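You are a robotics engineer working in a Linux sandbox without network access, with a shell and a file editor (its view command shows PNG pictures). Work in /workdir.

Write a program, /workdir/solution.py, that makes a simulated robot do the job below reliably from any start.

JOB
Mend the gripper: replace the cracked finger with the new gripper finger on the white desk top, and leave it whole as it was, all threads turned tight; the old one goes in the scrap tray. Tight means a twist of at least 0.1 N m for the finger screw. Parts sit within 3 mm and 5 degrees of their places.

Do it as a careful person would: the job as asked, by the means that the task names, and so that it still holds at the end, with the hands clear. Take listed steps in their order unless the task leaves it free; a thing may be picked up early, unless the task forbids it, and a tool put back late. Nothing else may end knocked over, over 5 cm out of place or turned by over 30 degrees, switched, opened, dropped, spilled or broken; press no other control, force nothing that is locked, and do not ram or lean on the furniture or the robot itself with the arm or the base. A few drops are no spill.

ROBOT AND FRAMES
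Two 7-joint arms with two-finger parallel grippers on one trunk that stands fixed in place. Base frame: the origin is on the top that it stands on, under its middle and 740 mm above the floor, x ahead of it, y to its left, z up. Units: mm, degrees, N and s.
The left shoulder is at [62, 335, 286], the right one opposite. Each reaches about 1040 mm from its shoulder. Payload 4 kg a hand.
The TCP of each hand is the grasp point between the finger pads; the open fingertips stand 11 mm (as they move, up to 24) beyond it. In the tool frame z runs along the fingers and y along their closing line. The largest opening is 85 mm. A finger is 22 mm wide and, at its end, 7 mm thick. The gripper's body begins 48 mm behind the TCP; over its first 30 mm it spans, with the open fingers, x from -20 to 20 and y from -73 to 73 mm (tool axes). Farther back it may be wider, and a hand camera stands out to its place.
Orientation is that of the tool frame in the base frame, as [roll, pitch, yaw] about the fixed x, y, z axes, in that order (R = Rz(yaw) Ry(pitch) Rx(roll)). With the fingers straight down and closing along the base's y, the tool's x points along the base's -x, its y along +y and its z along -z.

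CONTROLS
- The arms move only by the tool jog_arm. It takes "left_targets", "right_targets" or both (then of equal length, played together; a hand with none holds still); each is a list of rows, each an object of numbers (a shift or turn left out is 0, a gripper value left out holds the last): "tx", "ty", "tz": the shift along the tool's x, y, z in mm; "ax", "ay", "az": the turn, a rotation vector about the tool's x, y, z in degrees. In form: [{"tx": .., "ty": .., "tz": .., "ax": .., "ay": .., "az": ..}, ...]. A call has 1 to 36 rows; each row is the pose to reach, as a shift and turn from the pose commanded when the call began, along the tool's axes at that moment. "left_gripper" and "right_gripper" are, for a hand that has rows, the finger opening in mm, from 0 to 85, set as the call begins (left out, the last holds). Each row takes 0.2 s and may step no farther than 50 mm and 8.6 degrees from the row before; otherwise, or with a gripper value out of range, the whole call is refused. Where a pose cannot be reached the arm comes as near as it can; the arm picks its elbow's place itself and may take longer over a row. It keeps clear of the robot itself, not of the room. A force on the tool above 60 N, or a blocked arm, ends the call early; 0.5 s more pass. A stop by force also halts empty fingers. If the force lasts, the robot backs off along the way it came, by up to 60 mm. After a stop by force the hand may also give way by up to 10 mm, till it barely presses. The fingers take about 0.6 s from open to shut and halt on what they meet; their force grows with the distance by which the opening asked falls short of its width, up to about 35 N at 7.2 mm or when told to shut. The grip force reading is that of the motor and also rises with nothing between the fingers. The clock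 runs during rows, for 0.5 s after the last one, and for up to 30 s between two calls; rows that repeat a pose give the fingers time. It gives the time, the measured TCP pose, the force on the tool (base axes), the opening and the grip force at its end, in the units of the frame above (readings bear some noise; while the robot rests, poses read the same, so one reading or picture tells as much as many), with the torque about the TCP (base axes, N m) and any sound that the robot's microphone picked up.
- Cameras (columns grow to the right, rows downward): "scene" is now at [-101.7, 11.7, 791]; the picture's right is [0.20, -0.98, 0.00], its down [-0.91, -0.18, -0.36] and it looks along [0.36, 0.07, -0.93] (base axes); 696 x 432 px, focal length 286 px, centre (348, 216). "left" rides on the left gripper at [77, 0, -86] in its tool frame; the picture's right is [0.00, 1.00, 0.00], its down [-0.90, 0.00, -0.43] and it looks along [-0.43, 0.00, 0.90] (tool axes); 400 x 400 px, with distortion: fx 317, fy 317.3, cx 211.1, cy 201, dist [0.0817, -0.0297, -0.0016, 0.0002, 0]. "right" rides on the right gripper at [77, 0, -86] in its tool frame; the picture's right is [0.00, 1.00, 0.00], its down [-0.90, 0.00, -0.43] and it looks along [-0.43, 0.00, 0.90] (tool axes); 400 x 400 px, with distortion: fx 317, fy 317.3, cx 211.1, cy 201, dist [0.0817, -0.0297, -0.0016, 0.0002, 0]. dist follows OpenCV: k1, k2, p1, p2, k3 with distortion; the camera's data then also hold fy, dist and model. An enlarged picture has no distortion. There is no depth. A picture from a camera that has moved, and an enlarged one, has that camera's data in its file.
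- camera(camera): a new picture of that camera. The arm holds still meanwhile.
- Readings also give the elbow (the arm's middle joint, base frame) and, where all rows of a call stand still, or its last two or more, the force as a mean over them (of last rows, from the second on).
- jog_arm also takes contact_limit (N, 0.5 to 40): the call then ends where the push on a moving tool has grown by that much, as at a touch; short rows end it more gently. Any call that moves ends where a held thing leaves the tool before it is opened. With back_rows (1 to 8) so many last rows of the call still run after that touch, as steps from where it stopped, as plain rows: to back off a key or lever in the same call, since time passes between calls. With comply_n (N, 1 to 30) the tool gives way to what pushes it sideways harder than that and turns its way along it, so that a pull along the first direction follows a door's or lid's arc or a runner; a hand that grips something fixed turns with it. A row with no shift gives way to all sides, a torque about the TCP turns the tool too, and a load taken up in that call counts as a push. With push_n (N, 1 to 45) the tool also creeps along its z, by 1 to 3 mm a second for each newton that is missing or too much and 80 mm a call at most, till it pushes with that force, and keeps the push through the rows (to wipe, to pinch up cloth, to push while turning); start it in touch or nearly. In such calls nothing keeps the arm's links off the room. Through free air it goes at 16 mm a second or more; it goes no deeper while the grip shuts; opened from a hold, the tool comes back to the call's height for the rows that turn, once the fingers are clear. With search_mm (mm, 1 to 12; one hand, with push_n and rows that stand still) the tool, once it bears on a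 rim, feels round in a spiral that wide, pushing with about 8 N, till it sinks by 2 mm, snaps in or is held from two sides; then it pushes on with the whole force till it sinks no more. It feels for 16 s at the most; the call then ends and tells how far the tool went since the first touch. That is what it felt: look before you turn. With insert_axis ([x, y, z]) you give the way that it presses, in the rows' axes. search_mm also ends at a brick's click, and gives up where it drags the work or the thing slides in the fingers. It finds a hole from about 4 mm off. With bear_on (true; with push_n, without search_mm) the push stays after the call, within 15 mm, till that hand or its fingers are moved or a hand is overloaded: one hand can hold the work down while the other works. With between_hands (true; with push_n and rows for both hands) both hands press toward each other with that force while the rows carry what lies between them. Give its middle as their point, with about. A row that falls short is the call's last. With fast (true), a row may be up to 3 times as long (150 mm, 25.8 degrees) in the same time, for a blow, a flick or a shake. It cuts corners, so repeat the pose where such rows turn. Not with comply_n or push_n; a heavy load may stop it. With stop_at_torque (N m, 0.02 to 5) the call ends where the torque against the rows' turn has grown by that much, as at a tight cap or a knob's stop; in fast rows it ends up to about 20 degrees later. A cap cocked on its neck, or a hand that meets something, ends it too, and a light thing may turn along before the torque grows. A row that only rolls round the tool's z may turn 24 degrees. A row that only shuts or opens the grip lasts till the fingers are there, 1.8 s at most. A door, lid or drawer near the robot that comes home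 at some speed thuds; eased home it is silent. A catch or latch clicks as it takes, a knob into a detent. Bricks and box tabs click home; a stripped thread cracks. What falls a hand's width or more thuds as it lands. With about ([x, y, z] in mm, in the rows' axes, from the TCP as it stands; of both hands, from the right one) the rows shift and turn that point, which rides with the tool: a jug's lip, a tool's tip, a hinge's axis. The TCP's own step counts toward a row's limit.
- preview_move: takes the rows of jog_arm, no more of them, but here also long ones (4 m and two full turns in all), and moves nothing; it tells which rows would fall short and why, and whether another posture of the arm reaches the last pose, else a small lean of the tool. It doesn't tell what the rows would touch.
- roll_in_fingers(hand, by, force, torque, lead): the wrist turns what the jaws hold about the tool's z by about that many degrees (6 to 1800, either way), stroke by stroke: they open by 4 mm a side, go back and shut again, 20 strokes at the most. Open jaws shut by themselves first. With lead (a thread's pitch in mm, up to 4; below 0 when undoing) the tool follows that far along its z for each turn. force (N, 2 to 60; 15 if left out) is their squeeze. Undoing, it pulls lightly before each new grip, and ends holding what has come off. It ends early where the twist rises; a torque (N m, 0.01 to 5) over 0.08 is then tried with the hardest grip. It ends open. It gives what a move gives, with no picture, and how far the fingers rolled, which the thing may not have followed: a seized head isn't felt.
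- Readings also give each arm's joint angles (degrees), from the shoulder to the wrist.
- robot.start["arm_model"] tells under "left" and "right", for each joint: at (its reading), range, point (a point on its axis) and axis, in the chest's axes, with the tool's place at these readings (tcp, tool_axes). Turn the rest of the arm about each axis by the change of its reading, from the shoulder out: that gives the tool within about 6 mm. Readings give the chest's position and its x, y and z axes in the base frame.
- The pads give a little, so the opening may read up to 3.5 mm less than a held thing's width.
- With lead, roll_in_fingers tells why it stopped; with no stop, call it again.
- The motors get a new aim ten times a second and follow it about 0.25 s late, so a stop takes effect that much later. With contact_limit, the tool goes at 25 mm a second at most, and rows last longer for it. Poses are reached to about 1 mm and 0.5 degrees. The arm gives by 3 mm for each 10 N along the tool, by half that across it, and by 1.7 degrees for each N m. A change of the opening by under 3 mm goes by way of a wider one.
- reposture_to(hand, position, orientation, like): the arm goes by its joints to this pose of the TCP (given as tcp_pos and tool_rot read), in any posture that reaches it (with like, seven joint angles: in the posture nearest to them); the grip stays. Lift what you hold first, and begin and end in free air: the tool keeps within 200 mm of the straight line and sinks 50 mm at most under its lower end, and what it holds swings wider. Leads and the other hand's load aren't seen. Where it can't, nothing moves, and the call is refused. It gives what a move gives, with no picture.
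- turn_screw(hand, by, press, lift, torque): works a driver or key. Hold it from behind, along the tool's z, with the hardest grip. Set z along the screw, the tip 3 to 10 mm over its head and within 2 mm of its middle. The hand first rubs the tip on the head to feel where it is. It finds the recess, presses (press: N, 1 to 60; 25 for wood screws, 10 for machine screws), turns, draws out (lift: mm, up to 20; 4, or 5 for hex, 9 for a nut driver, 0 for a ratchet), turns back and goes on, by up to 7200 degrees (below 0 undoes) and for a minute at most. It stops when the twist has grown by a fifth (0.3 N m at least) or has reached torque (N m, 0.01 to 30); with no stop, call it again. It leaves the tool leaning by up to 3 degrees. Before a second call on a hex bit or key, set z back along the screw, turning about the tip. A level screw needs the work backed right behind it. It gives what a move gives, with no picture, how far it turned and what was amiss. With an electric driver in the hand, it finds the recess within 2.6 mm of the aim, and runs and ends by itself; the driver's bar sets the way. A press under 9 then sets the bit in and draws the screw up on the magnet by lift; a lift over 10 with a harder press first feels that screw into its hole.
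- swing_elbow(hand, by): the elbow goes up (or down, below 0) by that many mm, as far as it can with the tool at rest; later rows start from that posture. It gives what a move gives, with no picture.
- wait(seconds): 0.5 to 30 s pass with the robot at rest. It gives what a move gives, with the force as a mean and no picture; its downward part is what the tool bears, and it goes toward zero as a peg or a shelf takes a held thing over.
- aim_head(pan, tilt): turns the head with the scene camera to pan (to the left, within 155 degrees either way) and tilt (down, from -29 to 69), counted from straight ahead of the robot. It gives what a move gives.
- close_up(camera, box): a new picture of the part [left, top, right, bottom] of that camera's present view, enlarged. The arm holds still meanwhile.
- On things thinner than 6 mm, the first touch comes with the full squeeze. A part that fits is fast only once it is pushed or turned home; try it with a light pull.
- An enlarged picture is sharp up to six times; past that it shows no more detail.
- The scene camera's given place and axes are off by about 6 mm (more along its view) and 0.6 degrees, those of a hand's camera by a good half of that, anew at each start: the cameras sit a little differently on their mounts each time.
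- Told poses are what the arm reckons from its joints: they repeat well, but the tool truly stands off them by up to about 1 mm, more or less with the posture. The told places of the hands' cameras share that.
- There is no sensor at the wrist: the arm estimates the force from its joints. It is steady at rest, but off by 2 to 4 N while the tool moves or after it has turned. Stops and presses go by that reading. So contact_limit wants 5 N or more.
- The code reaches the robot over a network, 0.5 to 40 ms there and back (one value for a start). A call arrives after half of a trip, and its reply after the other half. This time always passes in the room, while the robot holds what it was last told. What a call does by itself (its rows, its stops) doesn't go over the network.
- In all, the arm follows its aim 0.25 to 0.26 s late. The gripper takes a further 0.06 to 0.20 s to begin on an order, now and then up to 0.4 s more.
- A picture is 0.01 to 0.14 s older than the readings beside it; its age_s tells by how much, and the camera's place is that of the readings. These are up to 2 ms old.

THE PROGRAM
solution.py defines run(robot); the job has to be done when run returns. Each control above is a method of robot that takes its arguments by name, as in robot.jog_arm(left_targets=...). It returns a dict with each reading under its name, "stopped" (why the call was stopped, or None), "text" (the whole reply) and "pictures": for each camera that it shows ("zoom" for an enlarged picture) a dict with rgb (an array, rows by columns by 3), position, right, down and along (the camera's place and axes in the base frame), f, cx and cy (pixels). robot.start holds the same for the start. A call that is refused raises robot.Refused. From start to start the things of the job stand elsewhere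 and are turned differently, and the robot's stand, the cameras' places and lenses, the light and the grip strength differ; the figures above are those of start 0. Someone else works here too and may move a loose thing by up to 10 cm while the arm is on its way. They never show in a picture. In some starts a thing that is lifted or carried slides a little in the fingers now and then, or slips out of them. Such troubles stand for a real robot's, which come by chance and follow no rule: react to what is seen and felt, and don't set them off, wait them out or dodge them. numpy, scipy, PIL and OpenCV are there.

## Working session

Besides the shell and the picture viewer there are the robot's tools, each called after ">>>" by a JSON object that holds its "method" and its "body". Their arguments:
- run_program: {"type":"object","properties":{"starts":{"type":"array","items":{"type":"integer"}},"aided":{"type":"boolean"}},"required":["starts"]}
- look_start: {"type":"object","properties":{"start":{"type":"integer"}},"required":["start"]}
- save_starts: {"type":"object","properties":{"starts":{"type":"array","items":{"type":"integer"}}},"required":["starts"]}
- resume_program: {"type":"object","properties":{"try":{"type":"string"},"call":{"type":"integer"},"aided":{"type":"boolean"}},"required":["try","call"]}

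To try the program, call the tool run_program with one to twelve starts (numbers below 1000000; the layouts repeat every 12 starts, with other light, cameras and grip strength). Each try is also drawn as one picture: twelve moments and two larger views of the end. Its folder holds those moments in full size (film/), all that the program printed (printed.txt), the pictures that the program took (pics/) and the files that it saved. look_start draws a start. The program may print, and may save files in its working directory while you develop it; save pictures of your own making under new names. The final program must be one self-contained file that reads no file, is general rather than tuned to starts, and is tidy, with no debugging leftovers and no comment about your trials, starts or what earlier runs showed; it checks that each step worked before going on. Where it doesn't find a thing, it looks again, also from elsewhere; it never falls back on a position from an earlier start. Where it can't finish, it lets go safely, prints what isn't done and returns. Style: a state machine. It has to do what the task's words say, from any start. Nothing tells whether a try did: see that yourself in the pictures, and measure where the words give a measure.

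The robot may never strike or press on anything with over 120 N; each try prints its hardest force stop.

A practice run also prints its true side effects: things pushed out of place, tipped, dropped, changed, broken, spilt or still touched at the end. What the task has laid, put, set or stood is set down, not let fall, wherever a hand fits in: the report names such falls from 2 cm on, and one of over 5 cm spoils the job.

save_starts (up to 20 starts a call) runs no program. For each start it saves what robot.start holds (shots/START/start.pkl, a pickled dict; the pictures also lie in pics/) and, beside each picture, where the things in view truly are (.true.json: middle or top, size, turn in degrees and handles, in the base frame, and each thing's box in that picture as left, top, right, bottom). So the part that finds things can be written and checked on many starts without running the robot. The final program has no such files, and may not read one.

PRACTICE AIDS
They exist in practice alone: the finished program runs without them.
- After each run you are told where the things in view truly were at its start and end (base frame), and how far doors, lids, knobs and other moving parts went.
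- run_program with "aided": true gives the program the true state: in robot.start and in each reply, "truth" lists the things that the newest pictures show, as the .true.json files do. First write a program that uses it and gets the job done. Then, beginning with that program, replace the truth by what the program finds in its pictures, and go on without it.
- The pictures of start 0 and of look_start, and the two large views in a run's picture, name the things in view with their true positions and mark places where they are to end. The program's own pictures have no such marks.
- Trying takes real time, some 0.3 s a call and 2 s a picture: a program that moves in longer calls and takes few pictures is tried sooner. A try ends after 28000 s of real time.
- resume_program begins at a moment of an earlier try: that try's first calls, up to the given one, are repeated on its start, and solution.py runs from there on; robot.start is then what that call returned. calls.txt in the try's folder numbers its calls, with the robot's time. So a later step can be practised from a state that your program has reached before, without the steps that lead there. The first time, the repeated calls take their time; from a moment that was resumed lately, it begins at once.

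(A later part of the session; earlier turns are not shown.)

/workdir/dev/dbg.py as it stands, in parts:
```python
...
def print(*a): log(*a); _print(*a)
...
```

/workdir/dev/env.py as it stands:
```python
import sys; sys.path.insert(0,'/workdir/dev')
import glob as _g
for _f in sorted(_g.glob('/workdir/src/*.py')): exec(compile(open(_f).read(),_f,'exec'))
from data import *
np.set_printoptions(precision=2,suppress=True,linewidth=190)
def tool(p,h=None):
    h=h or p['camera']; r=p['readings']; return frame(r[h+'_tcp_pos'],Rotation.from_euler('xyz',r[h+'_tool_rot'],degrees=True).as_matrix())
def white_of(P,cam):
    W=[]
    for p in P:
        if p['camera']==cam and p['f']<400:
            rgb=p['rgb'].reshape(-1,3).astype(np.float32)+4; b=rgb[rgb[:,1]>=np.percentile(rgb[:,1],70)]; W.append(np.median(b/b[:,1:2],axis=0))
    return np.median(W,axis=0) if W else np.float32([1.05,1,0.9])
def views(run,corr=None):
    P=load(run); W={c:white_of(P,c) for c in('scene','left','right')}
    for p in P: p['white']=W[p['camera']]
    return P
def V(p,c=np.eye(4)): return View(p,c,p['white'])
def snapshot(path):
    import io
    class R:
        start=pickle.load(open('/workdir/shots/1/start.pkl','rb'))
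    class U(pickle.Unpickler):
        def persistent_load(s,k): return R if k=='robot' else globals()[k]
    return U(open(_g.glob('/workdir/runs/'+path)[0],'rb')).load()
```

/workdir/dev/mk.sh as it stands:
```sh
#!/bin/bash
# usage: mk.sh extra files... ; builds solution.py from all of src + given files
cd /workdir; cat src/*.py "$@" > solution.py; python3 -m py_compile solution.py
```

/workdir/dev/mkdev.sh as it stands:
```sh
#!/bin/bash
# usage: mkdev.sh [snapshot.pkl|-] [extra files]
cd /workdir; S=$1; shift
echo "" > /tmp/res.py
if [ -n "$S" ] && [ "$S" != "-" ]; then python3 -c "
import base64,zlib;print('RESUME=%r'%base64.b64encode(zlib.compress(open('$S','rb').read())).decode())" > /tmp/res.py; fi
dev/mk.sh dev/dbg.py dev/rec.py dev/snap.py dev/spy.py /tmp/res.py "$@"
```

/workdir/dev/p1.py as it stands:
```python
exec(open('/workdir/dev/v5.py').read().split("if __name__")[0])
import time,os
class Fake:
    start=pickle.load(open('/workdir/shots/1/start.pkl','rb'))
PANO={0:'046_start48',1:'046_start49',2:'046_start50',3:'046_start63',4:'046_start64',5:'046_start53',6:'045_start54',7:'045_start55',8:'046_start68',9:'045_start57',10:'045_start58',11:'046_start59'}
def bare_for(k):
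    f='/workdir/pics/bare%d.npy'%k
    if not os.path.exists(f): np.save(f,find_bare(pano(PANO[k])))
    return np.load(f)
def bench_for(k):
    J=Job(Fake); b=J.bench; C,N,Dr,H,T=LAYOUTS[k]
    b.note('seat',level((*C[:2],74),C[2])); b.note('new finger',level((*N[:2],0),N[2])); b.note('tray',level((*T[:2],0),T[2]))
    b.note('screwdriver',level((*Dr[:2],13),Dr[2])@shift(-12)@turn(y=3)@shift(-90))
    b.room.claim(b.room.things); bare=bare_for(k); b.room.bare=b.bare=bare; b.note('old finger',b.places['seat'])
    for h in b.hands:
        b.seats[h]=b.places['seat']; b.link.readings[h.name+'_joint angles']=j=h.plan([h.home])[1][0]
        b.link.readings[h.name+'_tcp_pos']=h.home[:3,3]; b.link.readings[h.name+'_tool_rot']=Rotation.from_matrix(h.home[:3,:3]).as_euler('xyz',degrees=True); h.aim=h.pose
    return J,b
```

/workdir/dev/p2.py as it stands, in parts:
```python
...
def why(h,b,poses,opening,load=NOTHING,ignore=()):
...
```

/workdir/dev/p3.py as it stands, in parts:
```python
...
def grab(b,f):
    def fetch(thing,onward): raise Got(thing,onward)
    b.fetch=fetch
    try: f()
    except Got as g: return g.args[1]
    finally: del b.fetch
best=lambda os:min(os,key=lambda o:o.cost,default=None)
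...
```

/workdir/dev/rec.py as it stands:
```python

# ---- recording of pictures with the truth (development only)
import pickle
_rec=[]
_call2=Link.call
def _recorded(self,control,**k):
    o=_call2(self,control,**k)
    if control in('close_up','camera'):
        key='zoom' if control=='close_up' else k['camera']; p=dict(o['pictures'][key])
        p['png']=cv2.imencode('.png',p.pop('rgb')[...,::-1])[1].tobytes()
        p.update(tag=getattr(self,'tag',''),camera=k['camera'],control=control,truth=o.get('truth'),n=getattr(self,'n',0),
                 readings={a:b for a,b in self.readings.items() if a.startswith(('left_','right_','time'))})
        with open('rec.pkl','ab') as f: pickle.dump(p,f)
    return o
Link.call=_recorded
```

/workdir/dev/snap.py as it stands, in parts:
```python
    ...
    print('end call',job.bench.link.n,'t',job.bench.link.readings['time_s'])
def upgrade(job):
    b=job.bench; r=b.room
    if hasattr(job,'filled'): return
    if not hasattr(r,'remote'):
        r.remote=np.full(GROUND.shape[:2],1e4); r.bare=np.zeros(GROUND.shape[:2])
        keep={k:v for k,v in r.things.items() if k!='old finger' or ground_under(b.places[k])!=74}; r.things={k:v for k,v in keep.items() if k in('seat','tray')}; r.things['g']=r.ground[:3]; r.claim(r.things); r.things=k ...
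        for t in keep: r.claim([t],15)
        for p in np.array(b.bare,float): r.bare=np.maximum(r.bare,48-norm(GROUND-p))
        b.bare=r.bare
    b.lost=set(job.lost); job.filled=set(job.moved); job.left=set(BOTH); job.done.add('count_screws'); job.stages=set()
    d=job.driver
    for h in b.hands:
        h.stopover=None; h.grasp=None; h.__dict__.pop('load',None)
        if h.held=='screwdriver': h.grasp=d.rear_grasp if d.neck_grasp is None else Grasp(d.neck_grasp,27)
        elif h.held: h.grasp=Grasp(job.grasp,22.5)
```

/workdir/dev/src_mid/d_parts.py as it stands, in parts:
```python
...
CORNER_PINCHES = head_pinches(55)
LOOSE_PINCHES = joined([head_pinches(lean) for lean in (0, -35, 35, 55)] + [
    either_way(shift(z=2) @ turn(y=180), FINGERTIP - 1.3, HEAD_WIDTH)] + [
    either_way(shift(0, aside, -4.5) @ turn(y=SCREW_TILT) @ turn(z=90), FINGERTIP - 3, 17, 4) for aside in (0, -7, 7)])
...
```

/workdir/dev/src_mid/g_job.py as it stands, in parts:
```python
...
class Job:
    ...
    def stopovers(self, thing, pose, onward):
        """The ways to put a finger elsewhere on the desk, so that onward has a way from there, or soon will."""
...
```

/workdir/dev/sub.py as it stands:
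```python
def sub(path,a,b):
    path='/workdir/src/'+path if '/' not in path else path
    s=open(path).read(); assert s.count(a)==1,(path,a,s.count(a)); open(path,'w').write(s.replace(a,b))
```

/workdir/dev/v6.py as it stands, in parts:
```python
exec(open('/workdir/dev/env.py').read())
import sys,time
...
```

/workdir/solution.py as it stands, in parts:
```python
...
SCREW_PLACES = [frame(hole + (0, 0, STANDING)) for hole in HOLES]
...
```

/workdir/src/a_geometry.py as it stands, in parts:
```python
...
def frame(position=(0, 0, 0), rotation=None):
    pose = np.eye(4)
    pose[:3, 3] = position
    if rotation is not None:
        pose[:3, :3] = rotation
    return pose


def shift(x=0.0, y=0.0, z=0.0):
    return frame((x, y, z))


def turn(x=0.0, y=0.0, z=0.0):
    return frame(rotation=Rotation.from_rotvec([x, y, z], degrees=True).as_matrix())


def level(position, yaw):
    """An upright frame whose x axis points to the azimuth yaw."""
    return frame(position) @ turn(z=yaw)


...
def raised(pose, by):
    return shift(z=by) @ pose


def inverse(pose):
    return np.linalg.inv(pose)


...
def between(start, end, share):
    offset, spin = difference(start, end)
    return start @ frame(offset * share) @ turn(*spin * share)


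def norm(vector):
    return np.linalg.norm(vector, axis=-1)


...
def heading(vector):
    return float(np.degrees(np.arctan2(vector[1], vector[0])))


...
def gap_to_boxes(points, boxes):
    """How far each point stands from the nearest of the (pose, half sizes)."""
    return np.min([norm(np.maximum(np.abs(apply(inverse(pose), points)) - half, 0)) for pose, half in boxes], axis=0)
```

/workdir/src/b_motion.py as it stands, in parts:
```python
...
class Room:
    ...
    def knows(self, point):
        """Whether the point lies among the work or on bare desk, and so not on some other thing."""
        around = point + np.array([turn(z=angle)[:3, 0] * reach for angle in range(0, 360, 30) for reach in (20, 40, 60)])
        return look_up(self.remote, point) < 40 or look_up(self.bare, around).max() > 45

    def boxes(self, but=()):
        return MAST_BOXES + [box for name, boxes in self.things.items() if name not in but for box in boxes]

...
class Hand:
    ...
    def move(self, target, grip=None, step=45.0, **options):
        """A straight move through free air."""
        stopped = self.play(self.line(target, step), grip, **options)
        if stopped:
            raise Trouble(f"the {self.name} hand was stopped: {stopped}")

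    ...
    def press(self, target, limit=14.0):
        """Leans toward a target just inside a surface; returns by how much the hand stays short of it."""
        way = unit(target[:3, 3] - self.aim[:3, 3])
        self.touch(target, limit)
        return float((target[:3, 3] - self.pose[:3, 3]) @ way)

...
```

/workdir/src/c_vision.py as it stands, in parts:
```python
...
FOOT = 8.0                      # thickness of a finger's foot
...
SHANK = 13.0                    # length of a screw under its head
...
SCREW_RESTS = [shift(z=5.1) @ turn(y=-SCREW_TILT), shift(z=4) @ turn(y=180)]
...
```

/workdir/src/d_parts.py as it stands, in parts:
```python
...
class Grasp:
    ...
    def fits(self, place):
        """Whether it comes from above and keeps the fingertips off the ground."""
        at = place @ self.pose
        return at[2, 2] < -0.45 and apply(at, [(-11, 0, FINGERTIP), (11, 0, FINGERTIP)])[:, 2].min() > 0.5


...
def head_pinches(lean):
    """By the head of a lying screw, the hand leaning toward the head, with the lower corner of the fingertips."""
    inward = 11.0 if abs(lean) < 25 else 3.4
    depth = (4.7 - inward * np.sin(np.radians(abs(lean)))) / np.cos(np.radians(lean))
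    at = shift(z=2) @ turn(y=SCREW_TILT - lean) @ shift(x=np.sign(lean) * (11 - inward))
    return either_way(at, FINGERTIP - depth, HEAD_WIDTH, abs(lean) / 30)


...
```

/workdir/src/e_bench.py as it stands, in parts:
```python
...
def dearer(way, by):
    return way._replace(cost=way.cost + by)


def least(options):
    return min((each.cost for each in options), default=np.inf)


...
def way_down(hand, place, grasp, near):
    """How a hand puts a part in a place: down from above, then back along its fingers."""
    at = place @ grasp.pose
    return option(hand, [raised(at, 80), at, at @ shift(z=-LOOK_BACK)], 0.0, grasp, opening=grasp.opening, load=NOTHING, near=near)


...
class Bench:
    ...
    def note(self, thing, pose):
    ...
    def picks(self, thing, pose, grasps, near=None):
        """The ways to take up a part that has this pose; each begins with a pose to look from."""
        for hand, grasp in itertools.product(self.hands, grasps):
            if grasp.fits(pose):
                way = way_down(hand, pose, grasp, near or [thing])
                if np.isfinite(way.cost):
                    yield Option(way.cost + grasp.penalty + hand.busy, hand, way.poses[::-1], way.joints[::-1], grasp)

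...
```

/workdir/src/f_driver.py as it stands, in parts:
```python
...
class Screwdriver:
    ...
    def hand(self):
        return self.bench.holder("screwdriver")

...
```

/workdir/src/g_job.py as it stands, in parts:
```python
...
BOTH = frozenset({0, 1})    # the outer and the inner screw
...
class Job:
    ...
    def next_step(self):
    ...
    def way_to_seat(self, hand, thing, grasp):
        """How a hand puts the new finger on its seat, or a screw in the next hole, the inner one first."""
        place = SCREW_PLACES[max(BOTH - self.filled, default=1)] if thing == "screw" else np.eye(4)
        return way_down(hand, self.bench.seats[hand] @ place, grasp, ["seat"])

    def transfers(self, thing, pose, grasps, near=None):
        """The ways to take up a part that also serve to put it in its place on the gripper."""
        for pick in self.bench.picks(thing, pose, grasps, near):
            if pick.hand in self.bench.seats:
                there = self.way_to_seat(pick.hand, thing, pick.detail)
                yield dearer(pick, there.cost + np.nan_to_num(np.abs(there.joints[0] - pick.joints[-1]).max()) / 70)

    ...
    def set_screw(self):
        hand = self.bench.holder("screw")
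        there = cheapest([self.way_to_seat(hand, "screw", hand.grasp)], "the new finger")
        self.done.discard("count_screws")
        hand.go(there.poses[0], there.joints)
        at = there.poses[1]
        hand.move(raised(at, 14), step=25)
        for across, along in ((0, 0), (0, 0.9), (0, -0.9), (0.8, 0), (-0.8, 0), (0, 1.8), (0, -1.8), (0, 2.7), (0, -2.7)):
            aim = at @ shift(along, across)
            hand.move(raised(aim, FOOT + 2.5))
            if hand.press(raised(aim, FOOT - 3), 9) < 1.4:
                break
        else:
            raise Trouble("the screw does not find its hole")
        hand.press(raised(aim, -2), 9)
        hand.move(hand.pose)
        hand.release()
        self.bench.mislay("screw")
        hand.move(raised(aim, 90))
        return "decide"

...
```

```bash
cd /workdir && cat > dev/p4.py <<'EOF'
exec(open('/workdir/dev/p2.py').read())
for k in (0,1,2,4,7,8):
    J,b=bench_for(k); seat=b.places['seat']; b.room.things.pop('new finger'); b.room.things.pop('screwdriver')
    print('L',k,'seat',seat[:2,3],heading(seat[:3,0]))
    for h in b.hands:
        row=[]
        for tilt in (0,-5,-10,-15,-22):
            row.append([round(float(least(way_down(h,seat@SCREW_PLACES[1]@turn(z=yaw)@turn(y=tilt),g,['seat']) for g in CORNER_PINCHES)),1) for yaw in (-40,0,40)])
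        print('  ',h.name,row)
        for g in CORNER_PINCHES:
            at=seat@SCREW_PLACES[1]@g.pose
            print('       ',why(h,b,[raised(at,80),at,at@shift(z=-130)],22,ignore=['seat']))
EOF
python3 dev/p4.py 2>&1 | sed 's/np.float64//g; s/np.int64//g' | cut -c1-210
```

```text
L 0 seat [110.  69.] 89.99999999999999
   left [[inf, inf, inf], [inf, inf, inf], [inf, inf, inf], [4.4, inf, inf], [4.1, 2.9, 4.2]]
        ('cost inf strain inf', [((22.0), 'own', (2, 17)), ((31.0), 'seat3', (1, 19)), ((42.0), 'mastb2', (1, 23))], array([-121.,   25., -180.,  144.,  -17.,   43., -139.]))
        ('cost inf strain inf', [((31.0), 'seat3', (1, 20)), ((42.0), 'mastb2', (1, 31)), ((57.0), 'seat2', (1, 19))], array([-121.,   25., -180.,  144.,  -17.,   43.,   41.]))
   right [[0.7, inf, 0.6], [1.1, 0.2, 1.1], [1.7, 0.5, 1.7], [2.4, 0.9, 2.4], [3.2, 1.9, 3.2]]
        ('cost inf strain 0.4', [((-1.0), 'oup', (2, 8)), ((22.0), 'ocol', (2, 17)), ((31.0), 'seat3', (1, 20))], array([85., 41.,  0., 65.,  2., 95.,  5.]))
        ('cost inf strain 1.8', [((-1.0), 'oup', (2, 8)), ((30.0), 'mast', (1, 3)), ((31.0), 'seat3', (1, 19))], array([  99.,   44.,   30.,   65.,  -14.,   97., -162.]))
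L 1 seat [190. -69.] -89.99999999999999
   left [[0.6, 0.4, 0.9], [1.1, 0.3, 1.2], [1.7, 0.5, 1.8], [2.4, 0.9, 2.4], [3.2, 1.9, 3.2]]
        ('cost 0.4 strain 0.4', [((31.0), 'seat3', (1, 20)), ((57.0), 'oup', (2, 8)), ((57.0), 'seat2', (1, 19))], array([77., 43.,  0., 62.,  5., 97., 12.]))
        ('cost 1.7 strain 1.4', [((31.0), 'seat3', (1, 20)), ((57.0), 'oup', (2, 8)), ((57.0), 'seat2', (1, 19))], array([  91.,   45.,   29.,   62.,  -12.,   97., -155.]))
   right [[inf, inf, 1.4], [inf, inf, 1.9], [inf, inf, 2.4], [4.0, 2.4, 3.0], [3.7, 2.4, 3.6]]
        ('cost inf strain inf', [((31.0), 'seat3', (1, 19)), ((57.0), 'seat2', (1, 19)), ((71.0), 'own', (2, 16))], array([-147.,   14., -180.,  139.,  -26.,   46., -106.]))
        ('cost inf strain inf', [((31.0), 'seat3', (1, 20)), ((57.0), 'seat2', (1, 20)), ((63.0), 'seat4', (1, 17))], array([-147.,   14., -180.,  139.,  -26.,   46.,   74.]))
L 2 seat [ 190. -269.] -89.99999999999999
   left [[inf, inf, inf], [inf, inf, inf], [inf, inf, inf], [inf, 3.3, 3.7], [3.5, 2.0, 3.3]]
        out of reach
        out of reach
   right [[inf, inf, inf], [inf, inf, inf], [inf, inf, inf], [inf, inf, inf], [inf, inf, inf]]
        ('cost inf strain inf', [((10.0), 'own', (1, 22)), ((31.0), 'seat3', (1, 20)), ((57.0), 'seat2', (1, 20))], array([ 138.,   11., -180.,  137.,  -17.,   70.,  -40.]))
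        ('cost inf strain inf', [((10.0), 'own', (1, 21)), ((31.0), 'seat3', (1, 19)), ((57.0), 'seat2', (1, 19))], array([ 138.,   11., -180.,  137.,  -17.,   70.,  140.]))
L 4 seat [ 190. -169.] -89.99999999999999
   left [[inf, inf, inf], [inf, 1.1, 1.8], [2.5, 0.7, 2.0], [2.5, 1.0, 2.5], [3.2, 1.9, 3.2]]
        ('cost inf strain inf', [((25.0), 'oup', (2, 7)), ((31.0), 'seat3', (1, 20)), ((35.0), 'ocol', (1, 16))], array([ 79.,  64.,   0.,  19.,   5., 119.,  12.]))
        ('cost inf strain inf', [((25.0), 'oup', (2, 7)), ((31.0), 'seat3', (1, 19)), ((36.0), 'ocol', (2, 21))], array([  79.,   64.,    0.,   19.,    5.,  119., -168.]))
   right [[inf, inf, inf], [inf, inf, inf], [inf, inf, inf], [inf, inf, inf], [inf, inf, inf]]
        ('cost inf strain inf', [((31.0), 'seat3', (1, 20)), ((35.0), 'own', (1, 16)), ((57.0), 'seat2', (1, 19))], array([ 173.,   18., -180.,  142.,  -25.,   62.,  -70.]))
        ('cost inf strain inf', [((31.0), 'seat3', (1, 19)), ((36.0), 'own', (2, 21)), ((57.0), 'seat2', (1, 19))], array([ 173.,   18., -180.,  142.,  -25.,   62.,  110.]))
L 7 seat [ 140. -119.] -89.99999999999999
   left [[inf, inf, 1.1], [2.7, 2.6, 1.3], [1.8, 0.5, 1.8], [2.4, 1.0, 2.4], [3.2, 1.9, 3.2]]
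        ('cost inf strain 0.9', [((-11.0), 'oup', (2, 8)), ((8.0), 'ocol', (2, 16)), ((31.0), 'seat3', (1, 20))], array([ 83.,  50.,   0.,  49.,   3., 103.,   7.]))
        ('cost inf strain 2.4', [((-11.0), 'oup', (2, 8)), ((31.0), 'seat3', (1, 19)), ((39.0), 'ocol', (2, 18))], array([  92.,   51.,   27.,   49.,  -14.,  104., -162.]))
   right [[inf, inf, inf], [inf, inf, inf], [inf, inf, inf], [inf, inf, inf], [inf, inf, inf]]
        ('cost inf strain inf', [((8.0), 'own', (2, 16)), ((31.0), 'seat3', (1, 19)), ((57.0), 'seat2', (1, 19))], array([-157.,   27., -180.,  145.,  -25.,   56., -100.]))
        ('cost inf strain inf', [((31.0), 'seat3', (1, 20)), ((39.0), 'own', (2, 18)), ((57.0), 'seat2', (1, 19))], array([-157.,   27., -180.,  145.,  -25.,   56.,   80.]))
L 8 seat [410. 169.] 89.99999999999999
   left [[0.5, 0.1, 1.7], [1.0, 0.1, 1.8], [1.7, 0.4, 2.2], [2.4, 0.9, 2.6], [3.2, 1.9, 3.2]]
        ('cost 0.1 strain 0.1', [((31.0), 'seat3', (1, 19)), ((57.0), 'seat2', (1, 19)), ((76.0), 'seat1', (1, 19))], array([ -3.,  13.,   0., 113., -26.,  58., -73.]))
        ('cost 0.2 strain 0.2', [((31.0), 'seat3', (1, 20)), ((57.0), 'seat2', (1, 20)), ((63.0), 'seat4', (1, 17))], array([ -3.,  13.,   0., 113., -26.,  58., 107.]))
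   right [[inf, inf, 1.7], [inf, inf, 1.5], [inf, inf, 2.0], [4.2, 1.7, 2.6], [3.3, 2.0, 3.3]]
        out of reach
        out of reach
```

```bash
cd /workdir && python3 - <<'EOF'
import sys; sys.path.insert(0,'dev')
from sub import sub
f='g_job.py'
sub(f,'''        """How a hand puts the new finger on its seat, or a screw in the next hole, the inner one first."""
        place = SCREW_PLACES[max(BOTH - self.filled, default=1)] if thing == "screw" else np.eye(4)
        return way_down(hand, self.bench.seats[hand] @ place, grasp, ["seat"])
''','''        """How a hand puts the new finger on its seat, or a screw in the next hole, the inner one first.

        A screw that is held askew may go in somewhat tilted."""
        place = self.bench.seats[hand] @ (SCREW_PLACES[max(BOTH - self.filled, default=1)] if thing == "screw" else np.eye(4))
        tilts = (0, 7, 15, 22) if thing == "screw" and grasp.pose[2, 2] > -0.95 else (0,)
        return min((dearer(way_down(hand, place @ turn(y=-tilt), grasp, ["seat"]), (tilt / 9) ** 2) for tilt in tilts),
                   key=lambda way: way.cost)
''')
sub(f,'''        at = there.poses[1]
        hand.move(raised(at, 14), step=25)
        for across, along in ((0, 0), (0, 0.9), (0, -0.9), (0.8, 0), (-0.8, 0), (0, 1.8), (0, -1.8), (0, 2.7), (0, -2.7)):
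            aim = at @ shift(along, across)
            hand.move(raised(aim, FOOT + 2.5))
            if hand.press(raised(aim, FOOT - 3), 9) < 1.4:
                break
''','''        at = there.poses[1]
        above = frame((at @ inverse(hand.grasp.pose))[:3, 2] * (SHANK, SHANK, 0)) @ at      # with its tip over the hole
        hand.move(raised(above, 14), step=25)
        for across, along in ((0, 0), (0, 0.9), (0, -0.9), (0.8, 0), (-0.8, 0), (0, 1.8), (0, -1.8), (0, 2.7), (0, -2.7)):
            aim = at @ shift(along, across)
            hand.move(raised(above @ shift(along, across), FOOT + 2.5))
            if hand.press(raised(between(above, at, 0.2) @ shift(along, across), FOOT - 3), 9) < 1.4:
                break
''')
EOF
cat > dev/p5.py <<'EOF'
exec(open('/workdir/dev/p3.py').read().split('def row')[0])
def row(a):
    k,lean=a
    J,b=bench_for(k); d=J.driver; rng=np.random.default_rng(k)
    if k in(2,3): del b.seats[b.hands[1]]
    p=best(grab(b,J.pick_driver)(b.places['screwdriver'])); w=p.hand.other
    w.held='screwdriver'; w.grasp=d.rear_grasp; b.room.things.pop('screwdriver'); b.room.things.pop('new finger')
    b.note('old finger',level((*b.places['tray'][:2,3],4),0)); out=[]; P=head_pinches(lean)
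    t=time.time()
    while len(out)<6:
        s=rng.uniform(); pos=b.places['tray'][:2,3]*s+b.places['seat'][:2,3]*(1-s)+rng.normal(0,60,2)
        if gap_to_boxes(np.r_[pos,4],b.room.boxes())<10 or not b.room.knows(np.r_[pos,0]) or norm(pos-b.places['tray'][:2,3])<90: continue
        pose=level((*pos,0),rng.uniform(0,360))@SCREW_RESTS[0]; b.note('screw',pose)
        onward=lambda q:J.transfers('screw',q,P)
        o=best(onward(pose))
        if o and np.isfinite(o.cost): out.append('D%s%.0f'%(o.hand.name[0],o.cost)); continue
        o=best(b.stopovers('screw',pose,onward))
        out.append('s%s%.0f'%(o.hand.name[0],o.cost) if o else '--(gap %.0f)'%gap_to_boxes(np.r_[pos,4],b.room.boxes(but=['screw'])))
    return k,lean,'worker',w.name[0],out,round(time.time()-t)
if __name__=='__main__':
    from multiprocessing import Pool
    for r in Pool(2).imap(row,[(k,l) for k in (0,1,2,4,7,8) for l in (55,62)]): print(*r)
EOF
OMP_NUM_THREADS=1 python3 dev/p5.py
```

```text
0 55 worker r ['sl19', '--(gap 28)', 'sl23', '--(gap 24)', 'sr25', '--(gap 21)'] 10
0 62 worker r ['sl20', '--(gap 28)', 'sl25', '--(gap 24)', 'sl28', '--(gap 21)'] 10
1 55 worker l ['sr15', 'sr22', 'sr19', 'sr12', 'sr15', 'sr16'] 19
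1 62 worker l ['sr20', 'sr28', 'sr23', 'sr18', 'sr21', 'sr18'] 18
2 55 worker l ['sr24', 'sr27', '--(gap 12)', 'sr26', 'sr32', 'sr27'] 15
2 62 worker l ['srinf', 'srinf', '--(gap 12)', 'slinf', 'srinf', 'slinf'] 14
4 55 worker r ['sl13', 'sl19', 'sl15', '--(gap 45)', 'sl18', 'sl14'] 11
4 62 worker r ['sl13', 'sl19', 'sl16', '--(gap 45)', 'sl18', 'sl15'] 11
7 55 worker r ['sr20', 'sr20', 'sl21', '--(gap 91)', 'sl13', 'sl18'] 18
7 62 worker r ['slinf', 'srinf', 'sl22', '--(gap 91)', 'sl14', 'slinf'] 18
8 55 worker l ['sr13', '--(gap 16)', 'sr14', 'sr15', 'sr17', 'sr11'] 24
8 62 worker l ['sr18', '--(gap 16)', 'sr20', 'sr21', 'sr21', 'sr17'] 22
```

```bash
cd /workdir && cat > dev/p6.py <<'EOF'
exec(open('/workdir/dev/p3.py').read().split('def row')[0])
for k in (0,4,7,8):
    J,b=bench_for(k); d=J.driver; rng=np.random.default_rng(k)
    b.room.things.pop('screwdriver'); b.room.things.pop('new finger')
    b.note('old finger',level((*b.places['tray'][:2,3],4),0)); n=0
    print('L',k,'seat',b.places['seat'][:2,3],'tray',b.places['tray'][:2,3])
    while n<6:
        s=rng.uniform(); pos=b.places['tray'][:2,3]*s+b.places['seat'][:2,3]*(1-s)+rng.normal(0,60,2)
        if gap_to_boxes(np.r_[pos,4],b.room.boxes())<10 or not b.room.knows(np.r_[pos,0]) or norm(pos-b.places['tray'][:2,3])<90: continue
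        pose=level((*pos,0),rng.uniform(0,360))@SCREW_RESTS[0]; b.note('screw',pose); n+=1
        P=list(b.picks('screw',pose,LOOSE_PINCHES))
        print(' ',pos,'yaw %.0f'%heading(pose[:3,0]),'picks',[(p.hand.name[0],LOOSE_PINCHES.index(p.detail),round(p.cost,1)) for p in P])
        G=[0,1] if not P else [6] if k==8 else []
        for i in G:
            for h in b.hands:
                at=pose@LOOSE_PINCHES[i].pose
                print('       ',i,h.name,why(h,b,[raised(at,80),at,at@shift(z=-130)],22,ignore=['screw']))
print([g.fits(SCREW_RESTS[0]) for g in LOOSE_PINCHES])
EOF
python3 dev/p6.py 2>&1 | sed 's/np.float64//g; s/np.int64//g' | cut -c1-230
```

```text
L 0 seat [110.  69.] tray [  44. -176.]
  [ 126.79 -121.85] yaw -23 picks [('l', 0, (2.9)), ('l', 1, (3.6)), ('l', 2, (5.0)), ('l', 3, (5.5)), ('l', 10, (6.2)), ('l', 11, (6.5)), ('l', 12, (7.6)), ('l', 13, (7.9)), ('l', 14, (5.2)), ('l', 15, (5.5)), ('r', 2, (6.3)), ('
  [  58.63 -270.39] yaw 12 picks []
        0 left ('cost inf strain 0.0', [((-56.0), 'ocol', (1, 22)), ((-38.0), 'oup', (2, 9)), ((6.0), 'tray3', (1, 23))], array([  90.,   47.,    0.,   64.,    0.,   70., -102.]))
        0 right out of reach
        1 left ('cost inf strain 0.0', [((-56.0), 'ocol', (1, 21)), ((-38.0), 'oup', (2, 9)), ((6.0), 'tray3', (1, 31))], array([90., 47.,  0., 64.,  0., 70., 78.]))
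        1 right out of reach
  [190.12  22.15] yaw -127 picks [('l', 4, (9.7)), ('l', 5, (6.4)), ('r', 4, (6.8)), ('r', 5, (6.0))]
  [10.84 72.18] yaw -146 picks []
        0 left ('cost inf strain 1.8', [((-26.0), 'mast', (1, 15)), ((-20.0), 'mastb2', (1, 17)), ((-13.0), 'mastb0', (1, 27))], array([ 37.,  29., -87., 132.,  37.,  53.,  -1.]))
        0 right ('cost inf strain 0.1', [((-26.0), 'mast', (1, 15)), ((-20.0), 'mastb2', (1, 17)), ((-13.0), 'mastb0', (1, 27))], array([ 66.,  29., -44., 107.,  25.,  53.,  92.]))
        1 left ('cost inf strain 2.1', [((-14.0), 'mastb2', (1, 22)), ((-13.0), 'mastb0', (1, 33)), ((-9.0), 'mastb1', (1, 34))], array([-15., -29., -93., 132., -37.,  53., -87.]))
        1 right ('cost inf strain 0.3', [((-14.0), 'mastb2', (1, 22)), ((-13.0), 'mastb0', (1, 33)), ((-9.0), 'mastb1', (1, 34))], array([ 81.,  25., -22., 107.,  12.,  50., -75.]))
  [212.62 121.44] yaw -60 picks [('l', 2, (1.6)), ('l', 3, (3.8)), ('l', 10, (6.6)), ('l', 11, (11.1)), ('l', 12, (7.0)), ('l', 14, (6.5)), ('l', 15, (9.4)), ('r', 0, (0.6)), ('r', 1, (1.0)), ('r', 2, (1.8)), ('r', 3, (3.1)), ('r'
  [28.83 78.36] yaw 162 picks []
        0 left ('cost inf strain inf', [((-15.0), 'mastb2', (1, 21)), ((-12.0), 'mastb0', (1, 27)), ((-11.0), 'mastb1', (1, 28))], array([ 97.,   7.,   0., 133.,   0.,  40., 101.]))
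        0 right ('cost inf strain 0.3', [((-15.0), 'mastb2', (1, 21)), ((-12.0), 'mastb0', (1, 27)), ((-11.0), 'mastb1', (1, 28))], array([ 78.,  25., -22., 107.,  12.,  50.,  56.]))
        1 left ('cost inf strain inf', [((-23.0), 'seat3', (1, 17)), ((-15.0), 'mastb2', (1, 22)), ((-12.0), 'mastb0', (1, 33))], array([ 97.,   7.,   0., 133.,   0.,  40., -79.]))
        1 right ('cost inf strain 0.3', [((-23.0), 'seat3', (1, 17)), ((-15.0), 'mastb2', (1, 22)), ((-12.0), 'mastb0', (1, 33))], array([ 110.,   25.,   22.,  107.,  -12.,   50., -100.]))
L 4 seat [ 190. -169.] tray [238. 148.]
  [  95.4  -143.69] yaw -71 picks [('l', 0, (1.2)), ('l', 1, (3.5)), ('l', 11, (5.6)), ('l', 13, (5.5)), ('l', 15, (6.8)), ('r', 4, (6.5))]
  [101.89 -99.17] yaw -35 picks [('l', 12, (7.6)), ('l', 13, (8.1))]
  [231.9   12.89] yaw -6 picks [('l', 0, (4.4)), ('l', 1, (5.0)), ('l', 2, (2.4)), ('l', 3, (3.5)), ('l', 10, (4.9)), ('l', 11, (8.6)), ('l', 12, (5.7)), ('l', 14, (4.6)), ('l', 15, (7.7)), ('r', 0, (4.3)), ('r', 1, (4.8)), ('r', 
  [92.81 14.31] yaw 64 picks []
        0 left ('cost inf strain 0.8', [((-24.0), 'mastb2', (1, 14)), ((-5.0), 'mastb1', (1, 21)), ((4.0), 'mastb0', (1, 27))], array([ 129.,   23.,   58.,  123.,  -26.,   48., -119.]))
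        0 right ('cost inf strain 0.4', [((-24.0), 'mastb2', (1, 14)), ((-5.0), 'mastb1', (1, 21)), ((4.0), 'mastb0', (1, 27))], array([ 45.,  24., -53., 118.,  26.,  49., -49.]))
        1 left ('cost inf strain 0.8', [((-24.0), 'mastb2', (1, 14)), ((-5.0), 'mastb1', (1, 22)), ((4.0), 'mastb0', (1, 33))], array([ 39.,  23., -58., 123.,  26.,  48.,   3.]))
        1 right ('cost inf strain 0.5', [((-24.0), 'mastb2', (1, 14)), ((-5.0), 'mastb1', (1, 22)), ((4.0), 'mastb0', (1, 33))], array([ 45.,  24., -53., 118.,  26.,  49., 131.]))
  [ 79.71 -78.69] yaw -129 picks [('l', 3, (7.0)), ('l', 10, (6.6)), ('l', 12, (7.2)), ('l', 14, (7.9))]
  [292.18  66.95] yaw 171 picks [('l', 0, (3.1)), ('l', 1, (3.7)), ('l', 4, (5.1)), ('l', 5, (5.8)), ('r', 0, (2.5)), ('r', 1, (3.1)), ('r', 2, (4.9)), ('r', 3, (5.7)), ('r', 4, (4.6)), ('r', 5, (5.8))]
L 7 seat [ 140. -119.] tray [208. 186.]
  [200.43  55.21] yaw 81 picks [('l', 0, (2.3)), ('l', 1, (3.8)), ('l', 10, (8.1)), ('l', 11, (8.7)), ('l', 12, (7.9)), ('l', 13, (8.5)), ('l', 14, (8.0)), ('l', 15, (8.6)), ('r', 0, (1.3)), ('r', 1, (3.3)), ('r', 2, (5.8)), ('r',
  [166.31  94.25] yaw 109 picks [('r', 0, (1.8)), ('r', 1, (2.6)), ('r', 14, (7.9)), ('r', 15, (8.4))]
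  [216.03 -45.77] yaw -75 picks [('l', 14, (6.8)), ('r', 14, (7.5))]
  [ 131.21 -259.12] yaw -30 picks []
        0 left ('cost inf strain 0.0', [((-19.0), 'ocol', (1, 22)), ((2.0), 'oup', (2, 9)), ((42.0), 'seat2', (1, 21))], array([ 83.,  45.,   0.,  66.,   0.,  68., -53.]))
        0 right ('cost inf strain inf', [((-19.0), 'own', (1, 22)), ((42.0), 'seat2', (1, 21)), ((49.0), 'seat1', (1, 21))], array([-134.,   17., -180.,  152.,    0.,   44.,  -76.]))
        1 left ('cost inf strain 0.1', [((-19.0), 'ocol', (1, 21)), ((0.0), 'oup', (2, 15)), ((42.0), 'seat2', (1, 22))], array([ 83.,  45.,   0.,  66.,   0.,  68., 127.]))
        1 right ('cost inf strain inf', [((-19.0), 'own', (1, 21)), ((42.0), 'seat2', (1, 22)), ((49.0), 'seat1', (1, 22))], array([-134.,   17., -180.,  152.,    0.,   44.,  104.]))
  [250.71  43.62] yaw 1 picks [('l', 0, (0.8)), ('l', 1, (1.7)), ('l', 3, (6.2)), ('l', 10, (4.7)), ('l', 11, (5.3)), ('l', 12, (4.6)), ('l', 13, (5.2)), ('l', 14, (4.8)), ('l', 15, (5.4)), ('r', 0, (0.3)), ('r', 1, (1.2)), ('r', 
  [203.69  76.  ] yaw -130 picks [('l', 0, (3.2)), ('l', 1, (2.9)), ('l', 4, (9.0)), ('l', 5, (5.6)), ('l', 10, (7.7)), ('l', 11, (8.3)), ('l', 12, (7.6)), ('l', 13, (8.2)), ('l', 14, (7.6)), ('l', 15, (8.2)), ('r', 0, (2.1)), ('r
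L 8 seat [410. 169.] tray [ 370. -132.]
  [316.72 -11.09] yaw -76 picks [('l', 0, (0.3)), ('l', 1, (1.2)), ('l', 3, (8.0)), ('l', 10, (5.6)), ('l', 11, (6.2)), ('l', 12, (5.7)), ('l', 13, (6.3)), ('l', 14, (5.4)), ('l', 15, (6.0)), ('r', 0, (0.4)), ('r', 1, (1.0)), ('r'
        6 left ('cost inf strain inf', [((16.0), 'seat1', (1, 21)), ((18.0), 'seat0', (1, 27)), ((25.0), 'seat2', (1, 21))], array([  -8.,   52.,    0.,  159., -115.,   64., -145.]))
        6 right ('cost inf strain inf', [((6.0), 'unknown', (2, 0)), ((16.0), 'seat1', (1, 21)), ((18.0), 'seat0', (1, 27))], array([  76.,   76.,    0.,   34.,   26.,  119., -150.]))
  [486.16  41.75] yaw -127 picks []
        0 left ('cost inf strain 0.0', [((-3.0), 'seat0', (1, 31)), ((7.0), 'seat4', (1, 22)), ((8.0), 'seat1', (1, 34))], array([34., 36.,  0., 86.,  0., 59., 93.]))
        0 right ('cost inf strain 0.8', [((-3.0), 'seat0', (1, 31)), ((7.0), 'seat4', (1, 22)), ((8.0), 'seat1', (1, 34))], array([  57.,   45.,   30.,   73.,  -23.,   68., -152.]))
        1 left ('cost inf strain 0.0', [((-3.0), 'seat0', (1, 23)), ((7.0), 'seat4', (1, 21)), ((8.0), 'seat1', (1, 28))], array([ 34.,  36.,   0.,  86.,   0.,  59., -87.]))
        1 right ('cost inf strain 0.0', [((-3.0), 'seat0', (1, 23)), ((7.0), 'seat4', (1, 21)), ((8.0), 'seat1', (1, 28))], array([41., 42., -0., 73.,  0., 65., 12.]))
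  [492.09  97.55] yaw 132 picks [('l', 1, (4.2)), ('r', 1, (4.2)), ('r', 4, (4.6)), ('r', 5, (5.2))]
        6 left out of reach
        6 right ('cost inf strain 0.6', [((-9.0), 'unknown', (2, 8)), ((8.0), 'seat0', (1, 25)), ((27.0), 'desk', (1, 18))], array([  9.,  75., -10.,  37., -37.,  96., 123.]))
  [382.6  -34.46] yaw -176 picks [('l', 0, (2.7)), ('l', 1, (3.2)), ('l', 2, (4.2)), ('l', 3, (5.3)), ('l', 10, (5.2)), ('l', 11, (6.0)), ('l', 12, (4.3)), ('l', 13, (6.4)), ('l', 14, (6.5)), ('l', 15, (7.4)), ('r', 0, (2.8)), ('r
        6 left out of reach
        6 right out of reach
  [315.38 126.33] yaw -133 picks [('l', 0, (2.4)), ('l', 1, (4.6)), ('l', 2, (3.0)), ('l', 3, (4.1)), ('l', 10, (7.5)), ('l', 11, (6.8)), ('l', 12, (7.5)), ('l', 13, (6.3)), ('l', 14, (8.3)), ('l', 15, (7.7)), ('r', 0, (2.3)), ('r
        6 left ('cost inf strain 0.6', [((-29.0), 'seat2', (1, 14)), ((-23.0), 'seat1', (1, 18)), ((-12.0), 'seat3', (0, 21))], array([-24.,  57., -27.,  92., -16.,  76., 142.]))
        6 right out of reach
  [558.68 189.02] yaw 49 picks [('l', 0, (0.0)), ('l', 1, (0.7)), ('l', 4, (1.6)), ('l', 10, (4.5)), ('l', 11, (4.6)), ('l', 12, (4.5)), ('l', 13, (4.6)), ('l', 14, (4.5)), ('l', 15, (4.6)), ('r', 4, (2.5))]
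        6 left ('cost inf strain 0.5', [((-14.0), 'seat4', (2, 28)), ((8.0), 'seat2', (1, 12)), ((13.0), 'seat1', (1, 13))], array([  76.,   55.,   27.,   98.,   38.,   55., -134.]))
        6 right ('cost inf strain 1.6', [((-14.0), 'seat4', (2, 28)), ((8.0), 'seat2', (1, 12)), ((13.0), 'seat1', (1, 13))], array([  75.,   55.,   46.,  126., -153.,   56.,  135.]))
[np.True_, np.True_, np.True_, np.True_, np.True_, np.True_, np.True_, np.True_, np.False_, np.False_, np.True_, np.True_, np.True_, np.True_, np.True_, np.True_]
```

```bash
cd /workdir && dev/mkdev.sh runs/046_start49/snap_0315_take_screw.pkl && python3 - <<'EOF'
exec(open('/workdir/dev/env.py').read())
src=open('/workdir/dev/snap.py').read(); exec(src[src.index('def upgrade'):])
J=snapshot('046_start49/snap_0315_take_screw.pkl'); print(J.moved,J.lost,J.driver.__dict__.get('astray'),J.bench.places.keys(), J.bench.room.things.keys()); upgrade(J); print(J.next_step(), J.driver.astray)
EOF
```

```text
set() set() True dict_keys(['seat', 'tray', 'new finger', 'screwdriver', 'old finger']) dict_keys(['seat', 'tray', 'screwdriver', 'old finger'])
take_screw True
```

>>> {"method": "resume_program", "body": {"try": "046_start49", "call": 315, "aided": true}}

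```text
start 49: the program ran to its end; ended at 1177 s after 329 calls; force stops 0; side effects: none; picture: runs/048_start49/film.png
truly, at the start (base frame, mm): gripper finger middle [44.0, 112.0, 35.0], turned -66.0 degrees; gripper finger middle [190.0, 29.0, 109.0], turned 90.0 degrees; cracked finger middle [190.0, -69.0, 109.0], turned -90.0 degrees; scrap tray top [213.0, 232.0, 4.0], turned -92.0 degrees; leaflet middle [464.0, -40.0, 133.0], turned -83.0 degrees; tape measure middle [760.0, 440.0, 33.0], turned 115.0 degrees; scrap tray middle [213.0, 232.0, 14.0], turned -92.0 degrees; cross screwdriver middle [209.0, -229.0, 15.0], turned -33.0 degrees
truly, at the end (base frame, mm): gripper finger middle [190.0, -69.0, 109.0], turned -90.0 degrees; gripper finger middle [190.0, 29.0, 109.0], turned 90.0 degrees; finger screw middle [190.0, 27.0, 77.0], turned -90.0 degrees; finger screw middle [190.0, 49.0, 77.0], turned -90.0 degrees; finger screw middle [190.0, -67.0, 77.0], turned -170.0 degrees; finger screw middle [190.0, -89.0, 77.0], turned -44.0 degrees; cracked finger middle [212.0, 231.0, 39.0], turned -30.0 degrees; scrap tray top [213.0, 232.0, 4.0], turned -92.0 degrees; safety goggles middle [530.0, -460.0, 37.0], turned -105.0 degrees
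== take_screw call 315 t 605 cpu 1
== set_screw call 326 t 618 cpu 2
== count_screws call 336 t 630 cpu 2
== take_loose_screw call 339 t 633 cpu 2
GOT screw left LOOSE_PINCHES[0] op 10.8 at [ 164.3 -203.9    5.1] yaw -78.5 tilt 77 stopover [ 320.  -240.     5.1] yaw -90.0 tilt 77
== stop_over call 368 t 668 cpu 8
== take_loose_screw call 376 t 680 cpu 8
GOT screw left CORNER_PINCHES[0] op 10.3 at [ 318.7 -237.8    5.1] yaw -87.1 tilt 77 stopover False
== set_screw call 388 t 696 cpu 8
== count_screws call 397 t 714 cpu 8
== pick_driver call 400 t 717 cpu 9
GOT screwdriver left DRIVER_GRASPS[22] op 28.1 at [229.7 490.5  17.7] yaw -61.5 tilt 3 stopover False
== pass_driver call 412 t 733 cpu 9
== tighten_screws call 421 t 755 cpu 10
TIP [  3.98   0.58 155.77] azimuth -10.270193185271467
AIM 1 [ 0.45 -0.32  0.  ]
tighten_screws: the screwdriver has shifted in the jaws
== recover call 467 t 842 cpu 10
== tighten_screws call 468 t 843 cpu 10
TIP [  0.28   0.85 155.4 ] azimuth -10.270193185271467
AIM 1 [-0.14 -0.25  0.  ]
AIM 0 [ 0.36 -0.23  0.  ]
AIM 1 [0.21 0.08 0.  ]
== check_screws call 588 t 1094 cpu 11
TIP [ -0.04   1.16 155.3 ] azimuth -10.270193185271467
AIM 0 [0.02 0.44 0.  ]
AIM 1 [ 0.39 -0.33  0.  ]
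== pass_driver_back call 620 t 1134 cpu 12
== lay_driver call 628 t 1155 cpu 12
== inspect call 637 t 1171 cpu 13
== leave call 644 t 1176 cpu 14
The gripper is mended.
end call 644 t 1176.5
```

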